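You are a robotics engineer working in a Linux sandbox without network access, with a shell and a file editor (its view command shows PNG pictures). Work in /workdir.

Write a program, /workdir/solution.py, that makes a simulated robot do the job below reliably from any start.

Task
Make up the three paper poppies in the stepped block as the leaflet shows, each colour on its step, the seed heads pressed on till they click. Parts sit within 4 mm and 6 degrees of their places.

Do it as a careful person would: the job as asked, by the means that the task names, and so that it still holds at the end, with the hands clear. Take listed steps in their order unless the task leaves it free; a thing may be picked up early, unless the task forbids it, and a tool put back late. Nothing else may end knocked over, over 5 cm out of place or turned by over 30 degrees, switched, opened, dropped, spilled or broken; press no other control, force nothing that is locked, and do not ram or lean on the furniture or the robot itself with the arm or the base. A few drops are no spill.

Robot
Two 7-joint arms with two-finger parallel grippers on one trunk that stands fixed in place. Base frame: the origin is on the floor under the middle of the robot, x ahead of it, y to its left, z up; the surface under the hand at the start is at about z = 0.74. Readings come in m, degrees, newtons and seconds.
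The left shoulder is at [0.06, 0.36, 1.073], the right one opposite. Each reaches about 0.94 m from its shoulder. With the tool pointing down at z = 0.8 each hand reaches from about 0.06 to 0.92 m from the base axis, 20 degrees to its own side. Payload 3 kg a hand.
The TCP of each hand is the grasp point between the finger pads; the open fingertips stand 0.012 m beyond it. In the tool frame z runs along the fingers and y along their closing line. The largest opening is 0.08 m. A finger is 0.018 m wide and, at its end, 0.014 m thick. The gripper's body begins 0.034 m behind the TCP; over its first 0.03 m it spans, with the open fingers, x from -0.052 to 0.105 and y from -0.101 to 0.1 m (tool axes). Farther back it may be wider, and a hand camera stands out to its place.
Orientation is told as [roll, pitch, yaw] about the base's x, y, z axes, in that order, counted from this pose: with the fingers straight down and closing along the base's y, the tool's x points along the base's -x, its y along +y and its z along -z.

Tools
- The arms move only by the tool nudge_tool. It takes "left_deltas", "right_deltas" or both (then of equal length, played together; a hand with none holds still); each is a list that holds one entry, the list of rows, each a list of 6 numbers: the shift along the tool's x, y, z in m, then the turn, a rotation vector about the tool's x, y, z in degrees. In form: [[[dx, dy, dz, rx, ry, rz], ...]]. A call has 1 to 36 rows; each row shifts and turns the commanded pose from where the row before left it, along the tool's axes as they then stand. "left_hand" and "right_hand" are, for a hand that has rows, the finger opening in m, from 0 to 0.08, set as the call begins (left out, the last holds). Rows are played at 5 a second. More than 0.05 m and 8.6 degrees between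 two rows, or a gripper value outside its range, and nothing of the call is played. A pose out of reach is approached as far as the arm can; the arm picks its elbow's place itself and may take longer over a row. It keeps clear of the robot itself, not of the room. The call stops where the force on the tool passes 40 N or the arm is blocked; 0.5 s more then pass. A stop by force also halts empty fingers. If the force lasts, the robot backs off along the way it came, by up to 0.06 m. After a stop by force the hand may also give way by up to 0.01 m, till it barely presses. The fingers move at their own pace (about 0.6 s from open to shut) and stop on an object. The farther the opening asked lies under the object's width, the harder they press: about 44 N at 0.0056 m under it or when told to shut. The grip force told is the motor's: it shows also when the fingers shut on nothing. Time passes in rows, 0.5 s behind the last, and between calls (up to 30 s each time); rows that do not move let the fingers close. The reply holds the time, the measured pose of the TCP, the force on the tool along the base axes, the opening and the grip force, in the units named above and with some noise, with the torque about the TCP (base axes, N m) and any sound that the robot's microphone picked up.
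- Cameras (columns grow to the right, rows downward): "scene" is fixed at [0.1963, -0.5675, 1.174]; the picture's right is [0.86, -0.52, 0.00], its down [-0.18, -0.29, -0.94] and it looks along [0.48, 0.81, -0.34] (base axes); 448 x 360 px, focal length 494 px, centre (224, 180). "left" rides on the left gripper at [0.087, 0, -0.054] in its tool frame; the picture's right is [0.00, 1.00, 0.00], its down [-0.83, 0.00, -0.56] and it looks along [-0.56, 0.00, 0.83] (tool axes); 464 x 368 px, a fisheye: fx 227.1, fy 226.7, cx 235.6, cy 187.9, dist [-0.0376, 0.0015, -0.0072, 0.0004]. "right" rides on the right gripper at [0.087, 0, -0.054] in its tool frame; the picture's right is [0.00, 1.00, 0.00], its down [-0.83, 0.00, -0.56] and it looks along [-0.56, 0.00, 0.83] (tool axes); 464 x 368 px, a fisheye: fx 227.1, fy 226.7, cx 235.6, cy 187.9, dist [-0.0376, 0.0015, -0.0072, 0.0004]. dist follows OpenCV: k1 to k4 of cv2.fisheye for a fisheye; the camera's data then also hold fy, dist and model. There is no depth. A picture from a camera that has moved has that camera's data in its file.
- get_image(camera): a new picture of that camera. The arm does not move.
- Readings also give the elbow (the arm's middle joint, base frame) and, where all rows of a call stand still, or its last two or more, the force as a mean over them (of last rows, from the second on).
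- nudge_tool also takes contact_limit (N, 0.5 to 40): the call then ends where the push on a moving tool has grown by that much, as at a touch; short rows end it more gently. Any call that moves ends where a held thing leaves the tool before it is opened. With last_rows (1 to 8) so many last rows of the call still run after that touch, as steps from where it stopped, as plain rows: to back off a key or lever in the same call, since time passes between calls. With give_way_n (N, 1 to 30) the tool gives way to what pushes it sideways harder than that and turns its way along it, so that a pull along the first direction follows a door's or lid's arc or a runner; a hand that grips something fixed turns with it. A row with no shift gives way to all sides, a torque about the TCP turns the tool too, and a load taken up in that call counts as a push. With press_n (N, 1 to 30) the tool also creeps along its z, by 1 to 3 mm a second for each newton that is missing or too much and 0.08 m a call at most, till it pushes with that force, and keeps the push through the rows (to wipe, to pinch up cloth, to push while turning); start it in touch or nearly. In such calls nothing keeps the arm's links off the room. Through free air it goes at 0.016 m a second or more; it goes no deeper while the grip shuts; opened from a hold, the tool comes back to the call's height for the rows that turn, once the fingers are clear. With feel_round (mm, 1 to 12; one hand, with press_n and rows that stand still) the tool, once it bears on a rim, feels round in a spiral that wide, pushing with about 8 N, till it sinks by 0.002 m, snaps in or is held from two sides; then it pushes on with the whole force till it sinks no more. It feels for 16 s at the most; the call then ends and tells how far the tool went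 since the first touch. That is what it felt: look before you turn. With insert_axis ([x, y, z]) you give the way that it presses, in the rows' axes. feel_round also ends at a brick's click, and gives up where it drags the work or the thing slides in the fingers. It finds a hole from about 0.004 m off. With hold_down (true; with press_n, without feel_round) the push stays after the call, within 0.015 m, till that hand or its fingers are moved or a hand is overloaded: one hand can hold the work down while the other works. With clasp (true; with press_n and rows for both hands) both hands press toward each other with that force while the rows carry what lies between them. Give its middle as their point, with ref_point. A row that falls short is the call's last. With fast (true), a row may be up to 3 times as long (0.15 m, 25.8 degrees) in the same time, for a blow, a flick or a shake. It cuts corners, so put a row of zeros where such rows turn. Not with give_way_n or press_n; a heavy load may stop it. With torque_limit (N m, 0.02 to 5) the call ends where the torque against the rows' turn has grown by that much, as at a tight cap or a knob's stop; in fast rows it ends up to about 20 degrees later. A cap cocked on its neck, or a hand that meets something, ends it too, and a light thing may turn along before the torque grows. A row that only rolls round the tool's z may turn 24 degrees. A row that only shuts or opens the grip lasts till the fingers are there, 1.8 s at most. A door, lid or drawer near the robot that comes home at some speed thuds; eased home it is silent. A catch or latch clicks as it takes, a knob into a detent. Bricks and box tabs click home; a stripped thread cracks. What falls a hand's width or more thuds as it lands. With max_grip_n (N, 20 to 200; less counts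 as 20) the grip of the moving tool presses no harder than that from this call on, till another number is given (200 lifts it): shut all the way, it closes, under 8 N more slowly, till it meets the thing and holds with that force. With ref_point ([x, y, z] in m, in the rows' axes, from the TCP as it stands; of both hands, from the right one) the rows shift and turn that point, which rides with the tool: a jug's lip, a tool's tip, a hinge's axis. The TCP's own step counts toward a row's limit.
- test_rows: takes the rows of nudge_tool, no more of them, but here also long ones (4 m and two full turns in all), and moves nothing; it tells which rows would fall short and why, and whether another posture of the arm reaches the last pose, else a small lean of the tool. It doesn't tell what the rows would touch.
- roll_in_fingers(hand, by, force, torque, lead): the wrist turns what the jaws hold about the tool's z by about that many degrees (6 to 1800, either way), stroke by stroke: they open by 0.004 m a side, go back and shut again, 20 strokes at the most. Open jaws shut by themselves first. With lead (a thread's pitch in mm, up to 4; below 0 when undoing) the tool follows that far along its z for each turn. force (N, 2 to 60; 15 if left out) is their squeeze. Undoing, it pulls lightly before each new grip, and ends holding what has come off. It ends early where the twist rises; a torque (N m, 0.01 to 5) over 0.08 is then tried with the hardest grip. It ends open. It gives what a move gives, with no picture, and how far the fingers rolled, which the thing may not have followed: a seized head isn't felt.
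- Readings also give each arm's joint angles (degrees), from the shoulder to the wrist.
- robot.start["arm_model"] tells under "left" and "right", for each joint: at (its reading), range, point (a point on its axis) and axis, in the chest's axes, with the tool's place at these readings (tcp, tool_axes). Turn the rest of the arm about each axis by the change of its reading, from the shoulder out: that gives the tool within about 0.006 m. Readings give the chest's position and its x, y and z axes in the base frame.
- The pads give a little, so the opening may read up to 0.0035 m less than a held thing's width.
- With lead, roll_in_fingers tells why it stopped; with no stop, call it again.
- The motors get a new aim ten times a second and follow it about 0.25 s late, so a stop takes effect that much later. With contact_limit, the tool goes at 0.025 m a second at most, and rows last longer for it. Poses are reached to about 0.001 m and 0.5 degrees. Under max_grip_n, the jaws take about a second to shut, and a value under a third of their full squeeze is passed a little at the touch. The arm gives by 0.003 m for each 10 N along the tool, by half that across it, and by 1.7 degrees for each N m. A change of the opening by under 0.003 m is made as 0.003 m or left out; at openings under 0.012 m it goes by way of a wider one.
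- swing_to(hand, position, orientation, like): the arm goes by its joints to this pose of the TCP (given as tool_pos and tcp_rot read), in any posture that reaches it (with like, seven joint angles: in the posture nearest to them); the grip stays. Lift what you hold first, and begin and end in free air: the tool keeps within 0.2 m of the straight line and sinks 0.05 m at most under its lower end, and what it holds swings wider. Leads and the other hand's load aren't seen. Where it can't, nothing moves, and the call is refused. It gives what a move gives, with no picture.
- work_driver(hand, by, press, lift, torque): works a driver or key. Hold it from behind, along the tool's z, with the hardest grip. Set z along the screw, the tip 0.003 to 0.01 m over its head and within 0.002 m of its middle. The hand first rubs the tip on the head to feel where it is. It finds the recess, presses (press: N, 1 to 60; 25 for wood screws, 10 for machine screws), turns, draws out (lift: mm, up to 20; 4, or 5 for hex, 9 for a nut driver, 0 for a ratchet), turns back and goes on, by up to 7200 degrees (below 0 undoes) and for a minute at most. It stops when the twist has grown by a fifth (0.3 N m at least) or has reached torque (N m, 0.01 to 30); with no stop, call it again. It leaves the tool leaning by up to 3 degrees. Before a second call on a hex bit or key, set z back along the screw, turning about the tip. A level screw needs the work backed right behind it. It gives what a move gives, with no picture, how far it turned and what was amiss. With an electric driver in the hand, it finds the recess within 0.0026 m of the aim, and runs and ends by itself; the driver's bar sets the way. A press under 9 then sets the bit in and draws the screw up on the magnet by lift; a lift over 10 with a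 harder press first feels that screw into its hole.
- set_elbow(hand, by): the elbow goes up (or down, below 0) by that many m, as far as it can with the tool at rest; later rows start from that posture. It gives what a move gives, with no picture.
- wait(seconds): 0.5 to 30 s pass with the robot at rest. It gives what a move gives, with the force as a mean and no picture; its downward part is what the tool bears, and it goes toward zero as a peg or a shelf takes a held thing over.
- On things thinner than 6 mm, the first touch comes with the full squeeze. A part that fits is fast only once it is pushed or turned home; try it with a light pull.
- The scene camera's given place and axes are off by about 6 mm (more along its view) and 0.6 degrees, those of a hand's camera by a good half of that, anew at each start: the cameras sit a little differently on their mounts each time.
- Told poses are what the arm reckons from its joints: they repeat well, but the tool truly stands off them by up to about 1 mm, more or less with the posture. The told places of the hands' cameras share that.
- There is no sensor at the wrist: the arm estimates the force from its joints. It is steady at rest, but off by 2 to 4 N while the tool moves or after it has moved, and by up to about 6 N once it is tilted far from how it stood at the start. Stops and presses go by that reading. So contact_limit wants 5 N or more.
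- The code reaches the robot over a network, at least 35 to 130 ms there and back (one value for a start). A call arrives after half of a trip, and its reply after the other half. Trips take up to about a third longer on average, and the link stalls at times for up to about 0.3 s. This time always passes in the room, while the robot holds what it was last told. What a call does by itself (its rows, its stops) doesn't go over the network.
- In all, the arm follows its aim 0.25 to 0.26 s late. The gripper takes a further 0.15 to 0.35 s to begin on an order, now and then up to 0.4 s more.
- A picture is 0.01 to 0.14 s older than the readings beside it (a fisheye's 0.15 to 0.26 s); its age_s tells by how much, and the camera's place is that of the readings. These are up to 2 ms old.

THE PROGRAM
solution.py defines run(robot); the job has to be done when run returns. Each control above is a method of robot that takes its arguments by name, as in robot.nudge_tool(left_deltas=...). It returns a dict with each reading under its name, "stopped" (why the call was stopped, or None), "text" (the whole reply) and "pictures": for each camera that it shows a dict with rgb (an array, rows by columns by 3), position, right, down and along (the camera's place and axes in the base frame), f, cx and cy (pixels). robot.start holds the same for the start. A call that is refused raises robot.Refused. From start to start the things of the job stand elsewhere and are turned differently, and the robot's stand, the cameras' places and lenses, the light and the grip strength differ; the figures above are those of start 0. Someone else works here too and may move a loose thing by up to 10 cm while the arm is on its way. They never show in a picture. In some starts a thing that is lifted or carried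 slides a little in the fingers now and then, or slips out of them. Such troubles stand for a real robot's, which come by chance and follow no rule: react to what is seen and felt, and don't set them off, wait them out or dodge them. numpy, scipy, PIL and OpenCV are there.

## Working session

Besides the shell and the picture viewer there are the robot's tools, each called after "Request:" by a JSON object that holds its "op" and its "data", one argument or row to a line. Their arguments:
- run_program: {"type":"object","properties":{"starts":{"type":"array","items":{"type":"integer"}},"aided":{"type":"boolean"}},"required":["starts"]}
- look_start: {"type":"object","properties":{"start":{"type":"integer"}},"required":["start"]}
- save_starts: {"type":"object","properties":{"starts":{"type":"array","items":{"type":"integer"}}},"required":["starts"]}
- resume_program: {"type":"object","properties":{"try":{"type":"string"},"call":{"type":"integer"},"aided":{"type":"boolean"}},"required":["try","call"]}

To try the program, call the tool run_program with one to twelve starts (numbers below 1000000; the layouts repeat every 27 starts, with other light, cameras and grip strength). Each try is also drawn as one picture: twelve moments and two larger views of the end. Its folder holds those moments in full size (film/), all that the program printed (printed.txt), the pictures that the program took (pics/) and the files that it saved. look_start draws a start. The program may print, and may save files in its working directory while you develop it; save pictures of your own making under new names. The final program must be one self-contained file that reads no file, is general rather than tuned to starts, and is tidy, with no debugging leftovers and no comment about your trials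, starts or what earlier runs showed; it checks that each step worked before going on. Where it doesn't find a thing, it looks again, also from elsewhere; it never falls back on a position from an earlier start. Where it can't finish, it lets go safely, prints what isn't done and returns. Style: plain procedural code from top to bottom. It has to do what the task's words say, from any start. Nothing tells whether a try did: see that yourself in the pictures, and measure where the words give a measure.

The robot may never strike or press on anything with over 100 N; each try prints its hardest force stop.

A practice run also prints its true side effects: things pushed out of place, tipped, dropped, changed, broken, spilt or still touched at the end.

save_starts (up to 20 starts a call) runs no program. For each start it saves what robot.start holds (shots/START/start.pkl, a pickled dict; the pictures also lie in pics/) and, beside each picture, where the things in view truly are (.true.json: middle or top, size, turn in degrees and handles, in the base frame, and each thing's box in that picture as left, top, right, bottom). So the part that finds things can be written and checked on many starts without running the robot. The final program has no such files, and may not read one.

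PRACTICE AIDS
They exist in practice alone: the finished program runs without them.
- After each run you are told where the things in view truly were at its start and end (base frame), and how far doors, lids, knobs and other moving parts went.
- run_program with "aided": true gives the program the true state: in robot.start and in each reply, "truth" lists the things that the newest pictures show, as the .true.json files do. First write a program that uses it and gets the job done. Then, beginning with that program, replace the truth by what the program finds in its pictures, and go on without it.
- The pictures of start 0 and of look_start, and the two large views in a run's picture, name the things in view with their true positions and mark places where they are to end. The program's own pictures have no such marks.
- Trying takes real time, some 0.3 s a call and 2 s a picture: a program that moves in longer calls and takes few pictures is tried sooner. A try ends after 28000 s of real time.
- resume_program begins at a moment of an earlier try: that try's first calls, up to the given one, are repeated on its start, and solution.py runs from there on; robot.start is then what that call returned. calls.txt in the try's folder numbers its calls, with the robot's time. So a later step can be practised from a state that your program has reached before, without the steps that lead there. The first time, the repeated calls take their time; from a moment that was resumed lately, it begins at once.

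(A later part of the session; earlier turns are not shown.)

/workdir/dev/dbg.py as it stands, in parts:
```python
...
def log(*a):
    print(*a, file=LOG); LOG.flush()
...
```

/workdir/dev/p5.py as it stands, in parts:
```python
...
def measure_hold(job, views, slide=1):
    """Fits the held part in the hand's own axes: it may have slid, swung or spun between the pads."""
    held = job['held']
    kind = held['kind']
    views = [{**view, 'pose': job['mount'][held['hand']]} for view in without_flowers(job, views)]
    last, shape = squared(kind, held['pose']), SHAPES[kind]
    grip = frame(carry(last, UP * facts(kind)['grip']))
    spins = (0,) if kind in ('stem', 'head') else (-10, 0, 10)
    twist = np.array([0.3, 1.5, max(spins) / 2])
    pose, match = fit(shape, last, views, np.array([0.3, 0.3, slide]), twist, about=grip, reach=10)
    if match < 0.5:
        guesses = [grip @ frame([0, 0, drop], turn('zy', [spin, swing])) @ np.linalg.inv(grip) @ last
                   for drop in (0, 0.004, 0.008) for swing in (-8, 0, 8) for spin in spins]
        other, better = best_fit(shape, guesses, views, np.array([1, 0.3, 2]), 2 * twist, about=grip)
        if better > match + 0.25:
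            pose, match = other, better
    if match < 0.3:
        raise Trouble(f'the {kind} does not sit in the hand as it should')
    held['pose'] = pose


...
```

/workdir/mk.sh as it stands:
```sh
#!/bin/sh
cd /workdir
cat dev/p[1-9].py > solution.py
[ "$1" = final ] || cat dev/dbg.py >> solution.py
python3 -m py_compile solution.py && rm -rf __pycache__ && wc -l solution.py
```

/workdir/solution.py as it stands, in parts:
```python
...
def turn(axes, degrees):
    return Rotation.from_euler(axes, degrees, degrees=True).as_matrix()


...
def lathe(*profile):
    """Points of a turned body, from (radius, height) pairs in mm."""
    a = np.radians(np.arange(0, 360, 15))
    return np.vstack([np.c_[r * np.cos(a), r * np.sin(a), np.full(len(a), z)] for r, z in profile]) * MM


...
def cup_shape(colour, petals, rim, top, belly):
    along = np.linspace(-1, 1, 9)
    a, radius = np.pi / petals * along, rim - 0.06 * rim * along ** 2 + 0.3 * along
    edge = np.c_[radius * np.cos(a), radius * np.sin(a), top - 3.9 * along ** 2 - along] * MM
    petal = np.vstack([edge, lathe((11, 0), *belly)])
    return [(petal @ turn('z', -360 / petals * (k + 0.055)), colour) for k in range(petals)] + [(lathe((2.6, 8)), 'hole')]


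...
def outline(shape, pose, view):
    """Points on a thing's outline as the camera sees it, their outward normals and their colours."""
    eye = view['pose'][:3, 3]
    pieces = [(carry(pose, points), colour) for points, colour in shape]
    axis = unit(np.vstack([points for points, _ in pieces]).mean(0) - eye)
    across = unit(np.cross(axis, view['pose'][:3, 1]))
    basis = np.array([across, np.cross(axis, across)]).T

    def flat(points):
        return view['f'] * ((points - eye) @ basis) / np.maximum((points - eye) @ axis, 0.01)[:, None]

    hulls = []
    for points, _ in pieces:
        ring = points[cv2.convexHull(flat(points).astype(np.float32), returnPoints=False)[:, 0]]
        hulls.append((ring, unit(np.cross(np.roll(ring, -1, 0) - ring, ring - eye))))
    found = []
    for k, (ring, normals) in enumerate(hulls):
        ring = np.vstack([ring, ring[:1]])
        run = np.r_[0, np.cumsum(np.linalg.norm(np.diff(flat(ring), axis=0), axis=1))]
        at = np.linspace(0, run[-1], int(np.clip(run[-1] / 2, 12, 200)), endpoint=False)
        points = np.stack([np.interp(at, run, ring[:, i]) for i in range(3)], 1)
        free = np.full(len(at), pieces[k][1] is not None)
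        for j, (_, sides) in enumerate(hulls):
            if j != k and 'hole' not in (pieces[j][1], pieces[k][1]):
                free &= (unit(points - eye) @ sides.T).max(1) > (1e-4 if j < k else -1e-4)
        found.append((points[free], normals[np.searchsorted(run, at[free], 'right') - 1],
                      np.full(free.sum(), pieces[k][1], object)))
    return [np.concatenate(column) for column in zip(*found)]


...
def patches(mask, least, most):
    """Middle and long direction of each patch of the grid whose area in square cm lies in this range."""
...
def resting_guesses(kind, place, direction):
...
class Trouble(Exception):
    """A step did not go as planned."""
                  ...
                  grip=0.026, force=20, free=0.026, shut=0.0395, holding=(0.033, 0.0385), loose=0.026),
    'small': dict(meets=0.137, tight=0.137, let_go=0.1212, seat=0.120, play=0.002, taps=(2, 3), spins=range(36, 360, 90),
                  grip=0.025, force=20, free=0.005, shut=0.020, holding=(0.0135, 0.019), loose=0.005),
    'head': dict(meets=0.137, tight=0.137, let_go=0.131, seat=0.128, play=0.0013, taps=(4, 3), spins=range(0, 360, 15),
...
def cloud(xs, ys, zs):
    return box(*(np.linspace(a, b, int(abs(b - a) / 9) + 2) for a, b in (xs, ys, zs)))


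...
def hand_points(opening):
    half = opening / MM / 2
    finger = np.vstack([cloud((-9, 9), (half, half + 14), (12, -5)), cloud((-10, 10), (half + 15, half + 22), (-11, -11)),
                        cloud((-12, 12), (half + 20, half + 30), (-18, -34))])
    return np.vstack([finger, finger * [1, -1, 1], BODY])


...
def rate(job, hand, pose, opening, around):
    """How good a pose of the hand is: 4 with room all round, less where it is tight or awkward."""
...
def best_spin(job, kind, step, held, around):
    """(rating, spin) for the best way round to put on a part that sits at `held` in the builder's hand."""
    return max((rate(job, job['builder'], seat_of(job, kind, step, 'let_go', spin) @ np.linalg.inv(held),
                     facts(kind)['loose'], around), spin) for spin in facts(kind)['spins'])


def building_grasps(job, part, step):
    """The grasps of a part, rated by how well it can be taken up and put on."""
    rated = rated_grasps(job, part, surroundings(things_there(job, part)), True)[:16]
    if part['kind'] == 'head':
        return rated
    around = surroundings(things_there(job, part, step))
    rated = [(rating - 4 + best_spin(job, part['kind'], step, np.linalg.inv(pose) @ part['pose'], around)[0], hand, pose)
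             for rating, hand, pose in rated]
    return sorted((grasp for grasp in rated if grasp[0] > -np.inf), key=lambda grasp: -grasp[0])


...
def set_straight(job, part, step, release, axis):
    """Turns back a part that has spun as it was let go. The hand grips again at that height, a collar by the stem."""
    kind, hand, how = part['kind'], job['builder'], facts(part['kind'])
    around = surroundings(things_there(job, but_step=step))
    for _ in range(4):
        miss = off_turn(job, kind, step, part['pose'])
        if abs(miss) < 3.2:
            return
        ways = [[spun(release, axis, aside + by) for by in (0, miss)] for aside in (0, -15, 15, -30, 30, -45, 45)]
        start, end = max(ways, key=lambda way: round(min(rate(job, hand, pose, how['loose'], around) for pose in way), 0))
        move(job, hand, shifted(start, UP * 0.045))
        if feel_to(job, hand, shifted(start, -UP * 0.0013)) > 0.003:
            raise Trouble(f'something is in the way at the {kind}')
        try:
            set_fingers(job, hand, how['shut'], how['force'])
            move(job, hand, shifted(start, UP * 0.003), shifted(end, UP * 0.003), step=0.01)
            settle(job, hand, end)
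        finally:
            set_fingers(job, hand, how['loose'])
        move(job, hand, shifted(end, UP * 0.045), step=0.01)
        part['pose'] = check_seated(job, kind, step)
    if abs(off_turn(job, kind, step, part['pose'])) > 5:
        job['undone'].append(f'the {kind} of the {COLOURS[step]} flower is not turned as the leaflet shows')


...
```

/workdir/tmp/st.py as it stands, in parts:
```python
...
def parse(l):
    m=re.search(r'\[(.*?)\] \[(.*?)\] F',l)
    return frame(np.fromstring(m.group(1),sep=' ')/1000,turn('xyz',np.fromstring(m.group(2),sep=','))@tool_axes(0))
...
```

View /workdir/tmp/m1.png

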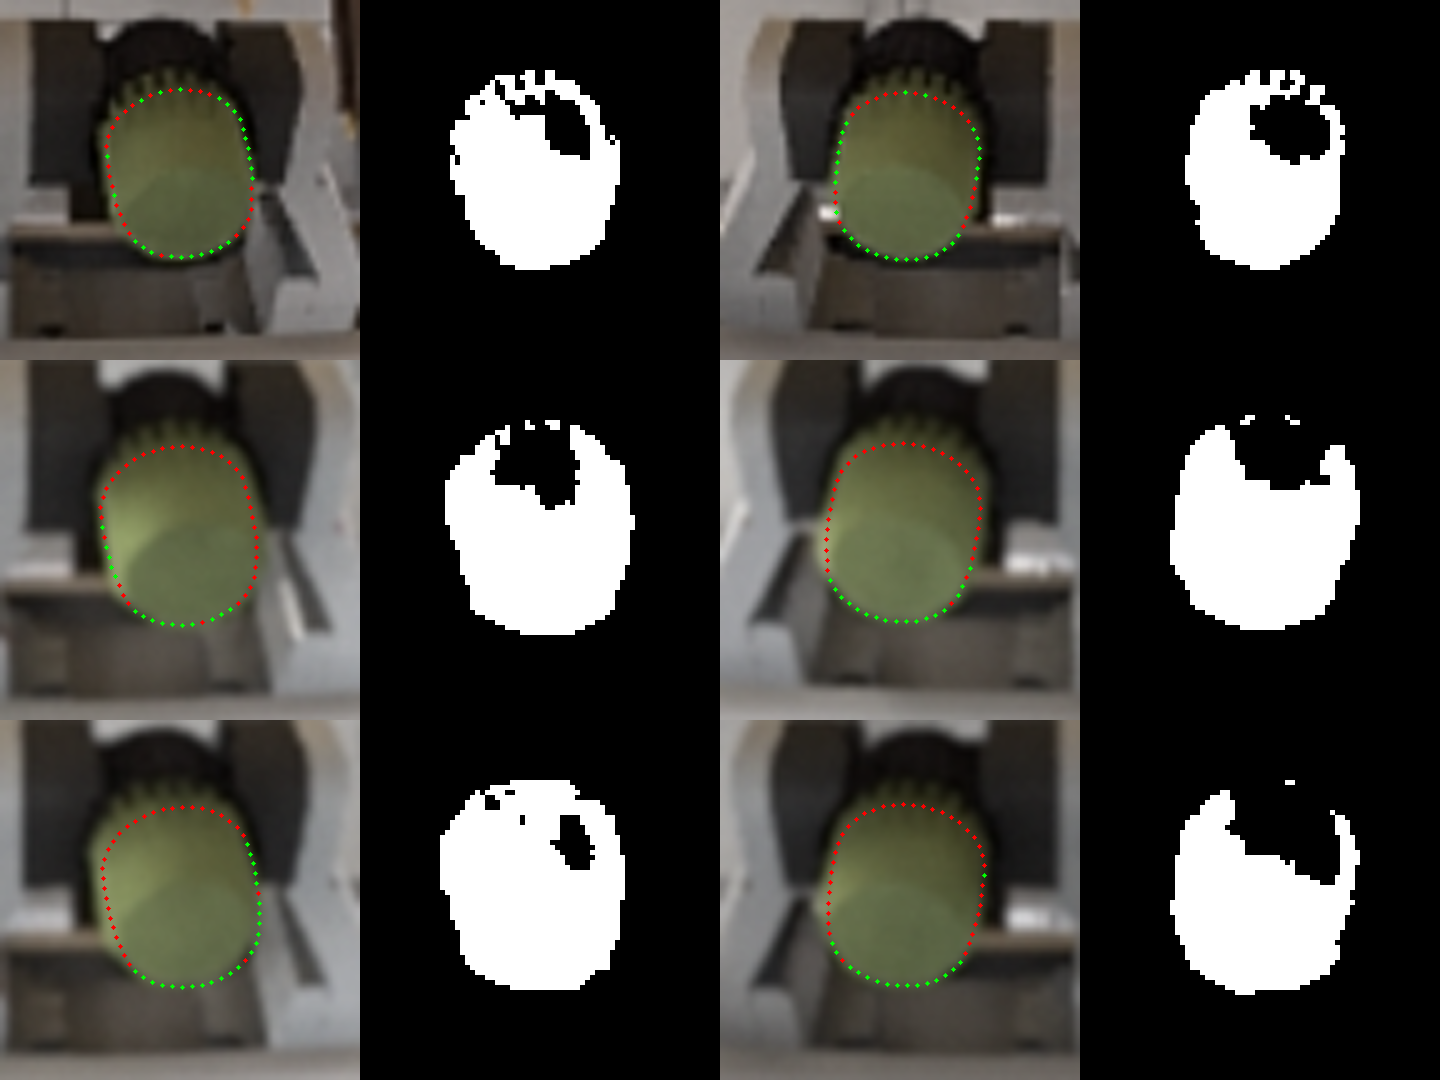

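```bash
cd /workdir/tmp; cat > mg.py <<'EOF'
import sys,glob,re,collections,numpy as np,os
D=collections.defaultdict(list)
for r in sys.argv[1:]:
  for f in sorted(glob.glob(f'/workdir/runs/{int(r):03d}_start*')):
    n=0;put=''
    for l in open(f+'/log.txt'):
        w=l.split()
        if not w: continue
        if w[0]=='pic': n=w[1]
        if w[0]=='PUT': put=w[1]
        m=re.search(r' m(\d\.\d\d)',l)
        if not m: continue
        if w[0] in('close','hold'): key=w[0]+' '+w[1]+(' '+[x for x in w if x in('v1','v2')][0] if w[0]=='close' else '')
        elif w[0]=='mouth': key='mouth '+put
        elif w[0]=='seated': key='seated '+w[2]
        else: continue
        D[key].append((float(m[1]),os.path.basename(f).replace('_start','/')+' p'+str(n)))
for k in sorted(D):
    v=sorted(D[k]); print(f'{k:18s} n={len(v)} med {v[len(v)//2][0]} p5 {v[len(v)//20][0]} low',v[:3])
EOF
python3 mg.py 39 40 41 43 44
```

```text
close collar v1    n=122 med 0.93 p5 0.89 low [(0.88, '043/7 p54'), (0.88, '043/79 p56'), (0.88, '044/99 p12')]
close collar v2    n=106 med 0.89 p5 0.79 low [(0.61, '044/90 p59'), (0.65, '041/41 p34'), (0.71, '041/41 p46')]
close head v1      n=224 med 0.95 p5 0.77 low [(0.4, '041/49 p37'), (0.49, '041/79 p15'), (0.5, '041/49 p56')]
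close head v2      n=155 med 0.88 p5 0.71 low [(0.39, '041/79 p41'), (0.53, '044/91 p49'), (0.57, '041/73 p22')]
close large v1     n=94 med 0.97 p5 0.91 low [(0.88, '044/82 p60'), (0.89, '040/3 p45'), (0.9, '041/30 p72')]
close large v2     n=91 med 0.88 p5 0.83 low [(0.77, '044/90 p19'), (0.81, '041/78 p58'), (0.81, '044/82 p61')]
close small v1     n=170 med 0.96 p5 0.9 low [(0.8, '044/91 p18'), (0.84, '041/75 p60'), (0.85, '040/3 p15')]
close small v2     n=129 med 0.85 p5 0.71 low [(0.61, '044/91 p19'), (0.64, '044/99 p19'), (0.65, '041/73 p87')]
close stem v1      n=89 med 0.73 p5 0.67 low [(0.6, '044/90 p30'), (0.62, '044/91 p27'), (0.62, '044/91 p34')]
close stem v2      n=89 med 0.74 p5 0.67 low [(0.61, '044/91 p35'), (0.62, '044/44 p22'), (0.62, '044/91 p28')]
hold collar        n=180 med 0.78 p5 0.66 low [(0.59, '043/58 p54'), (0.6, '044/89 p62'), (0.61, '041/30 p63')]
hold head          n=179 med 0.85 p5 0.58 low [(0.53, '043/7 p145'), (0.53, '044/98 p141'), (0.54, '041/86 p114')]
hold large         n=176 med 0.84 p5 0.72 low [(0.67, '044/99 p72'), (0.69, '041/78 p60'), (0.69, '041/86 p66')]
hold small         n=88 med 0.81 p5 0.69 low [(0.6, '044/98 p102'), (0.61, '044/91 p96'), (0.68, '044/44 p90')]
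hold stem          n=180 med 0.94 p5 0.71 low [(0.67, '044/87 p25'), (0.67, '044/99 p31'), (0.69, '044/82 p22')]
mouth collar       n=91 med 0.92 p5 0.89 low [(0.88, '041/41 p36'), (0.88, '044/44 p62'), (0.88, '044/82 p56')]
mouth head         n=87 med 0.92 p5 0.86 low [(0.77, '041/78 p124'), (0.82, '044/44 p124'), (0.83, '041/30 p119')]
mouth large        n=88 med 0.66 p5 0.58 low [(0.53, '041/85 p74'), (0.55, '044/83 p83'), (0.56, '044/82 p63')]
mouth small        n=88 med 0.95 p5 0.86 low [(0.76, '043/79 p120'), (0.82, '043/49 p102'), (0.83, '041/78 p88')]
mouth stem         n=91 med 1.0 p5 1.0 low [(0.77, '041/41 p21'), (0.97, '041/73 p36'), (1.0, '039/3 p15')]
seated collar      n=107 med 0.71 p5 0.68 low [(0.67, '041/77 p50'), (0.67, '041/77 p62'), (0.67, '041/86 p62')]
seated head        n=87 med 0.72 p5 0.65 low [(0.63, '044/97 p120'), (0.64, '043/49 p140'), (0.65, '041/30 p112')]
seated large       n=106 med 0.91 p5 0.87 low [(0.83, '043/17 p112'), (0.84, '041/78 p74'), (0.84, '041/85 p64')]
seated small       n=123 med 0.88 p5 0.81 low [(0.73, '044/97 p103'), (0.78, '041/77 p90'), (0.78, '043/17 p139')]
seated stem        n=89 med 0.94 p5 0.91 low [(0.86, '044/99 p33'), (0.88, '041/86 p32'), (0.89, '044/96 p40')]
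```

```bash
cd /workdir; ls shots | head -40 | tr '\n' ' '; ls shots/0 shots/0/* | head -20
```

```text
0 1 10 11 12 13 14 15 16 17 18 19 2 20 21 22 23 24 25 26 27 28 29 3 30 31 32 33 34 35 36 37 38 39 4 5 6 7 8 9 shots/0/start.pkl

shots/0:
pics
start.pkl

shots/0/pics:
000_left.json
000_left.png
000_left.true.json
000_right.json
000_right.png
000_right.true.json
000_scene.json
000_scene.png
000_scene.true.json
```

View /workdir/start0/pics/000_scene.png

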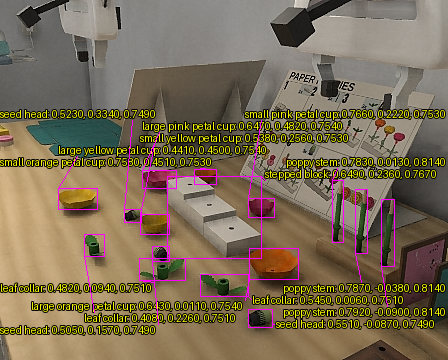

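```bash
cd /workdir
python3 - <<'EOF'
p='/workdir/dev/p5.py'; s=open(p).read()
a="""    if match < 0.3:
        raise Trouble('the head is not seen in the other hand')"""
assert a in s
open(p,'w').write(s.replace(a,a.replace('0.3','0.15')))
EOF
./mk.sh final; python3 -m pyflakes solution.py 2>&1 | head; awk 'length>120{print FILENAME": "FNR": "length}' solution.py
python3 - <<'EOF'
import ast,re,collections
s=open('/workdir/solution.py').read(); t=ast.parse(s)
names=collections.Counter(n.id for n in ast.walk(t) if isinstance(n,ast.Name) and isinstance(n.ctx,ast.Load))
for n in t.body:
    if isinstance(n,(ast.FunctionDef,ast.ClassDef)) and not names[n.name]: print('unused def',n.name)
    if isinstance(n,ast.Assign):
        for x in ast.walk(n.targets[0]):
            if isinstance(x,ast.Name) and not names[x.id]: print('unused const',x.id)
for f in ast.walk(t):
    if isinstance(f,ast.FunctionDef):
        ld={n.id for n in ast.walk(f) if isinstance(n,ast.Name) and isinstance(n.ctx,ast.Load)}
        st={n.id for n in ast.walk(f) if isinstance(n,ast.Name) and isinstance(n.ctx,ast.Store)}|{a.arg for a in f.args.args}
        if st-ld-{'_'}: print(f.name,st-ld-{'_'})
print(collections.Counter(re.findall(r"job\['(\w+)'\]",s)))
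print(re.findall(r'open\(|truth|pickle|import \w+',s))
EOF
```

```text
1348 solution.py
python3.13: No module named pyflakes
solution.py: 81: 122
solution.py: 378: 121
solution.py: 543: 121
solution.py: 571: 122
solution.py: 740: 121
solution.py: 1162: 122
Counter({'held': 33, 'aim': 12, 'reply': 11, 'loose': 10, 'block': 8, 'built': 7, 'builder': 7, 'undone': 7, 'robot': 6, 'mount': 5, 'tried': 5, 'surveyed': 5, 'heard': 3, 'wood': 3, 'unknown': 3, 'fixtures': 2, 'bare': 2, 'moves': 2})
['import Counter', 'import cv2', 'import numpy', 'import Rotation']
```

```bash
cd /workdir; python3 - <<'EOF'
import glob
def sub(a,b):
    hit=0
    for p in sorted(glob.glob('/workdir/dev/p[1-5].py')):
        s=open(p).read()
        if a in s: hit+=s.count(a); open(p,'w').write(s.replace(a,b))
    assert hit==1,(a,hit)
sub("""    return [(petal @ turn('z', -360 / petals * (k + 0.055)), colour) for k in range(petals)] + [(lathe((2.6, 8)), 'hole')]
""","""    wall = [(petal @ turn('z', -360 / petals * (k + 0.055)), colour) for k in range(petals)]
    return wall + [(lathe((2.6, 8)), 'hole')]
""")
sub("""    found = []
    for guesses in [[pose] for pose in known] + [resting_guesses(kind, *patch) for patch in patches(shown, least, most)]:
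""","""    candidates = [[pose] for pose in known] + [resting_guesses(kind, *patch) for patch in patches(shown, least, most)]
    found = []
    for guesses in candidates:
""")
sub("""    'small': dict(meets=0.137, tight=0.137, let_go=0.1212, seat=0.120, play=0.002, taps=(2, 3), spins=range(36, 360, 90),
""","""    'small': dict(meets=0.137, tight=0.137, let_go=0.1212, seat=0.12, play=0.002, taps=(2, 3), spins=range(36, 360, 90),
""")
sub("""    finger = np.vstack([cloud((-9, 9), (half, half + 14), (12, -5)), cloud((-10, 10), (half + 15, half + 22), (-11, -11)),
""","""    finger = np.vstack([cloud((-9, 9), (half, half + 14), (12, -5)),
                        cloud((-10, 10), (half + 15, half + 22), (-11, -11)),
""")
sub("""    rated = [(rating - 4 + best_spin(job, part['kind'], step, np.linalg.inv(pose) @ part['pose'], around)[0], hand, pose)
             for rating, hand, pose in rated]
""","""    rated = [(rating - 4 + best_spin(job, part['kind'], step, np.linalg.inv(pose) @ part['pose'], around)[0],
              hand, pose) for rating, hand, pose in rated]
""")
sub("""        start, end = max(ways, key=lambda way: round(min(rate(job, hand, pose, how['loose'], around) for pose in way), 0))
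""","""        ratings = [min(rate(job, hand, pose, how['loose'], around) for pose in way) for way in ways]
        start, end = ways[np.argmax(np.round(ratings))]
""")
EOF
./mk.sh final; awk 'length>120{print FILENAME": "FNR": "length}' solution.py; cp solution.py tmp/final_v1.py
```

```text
1352 solution.py
```

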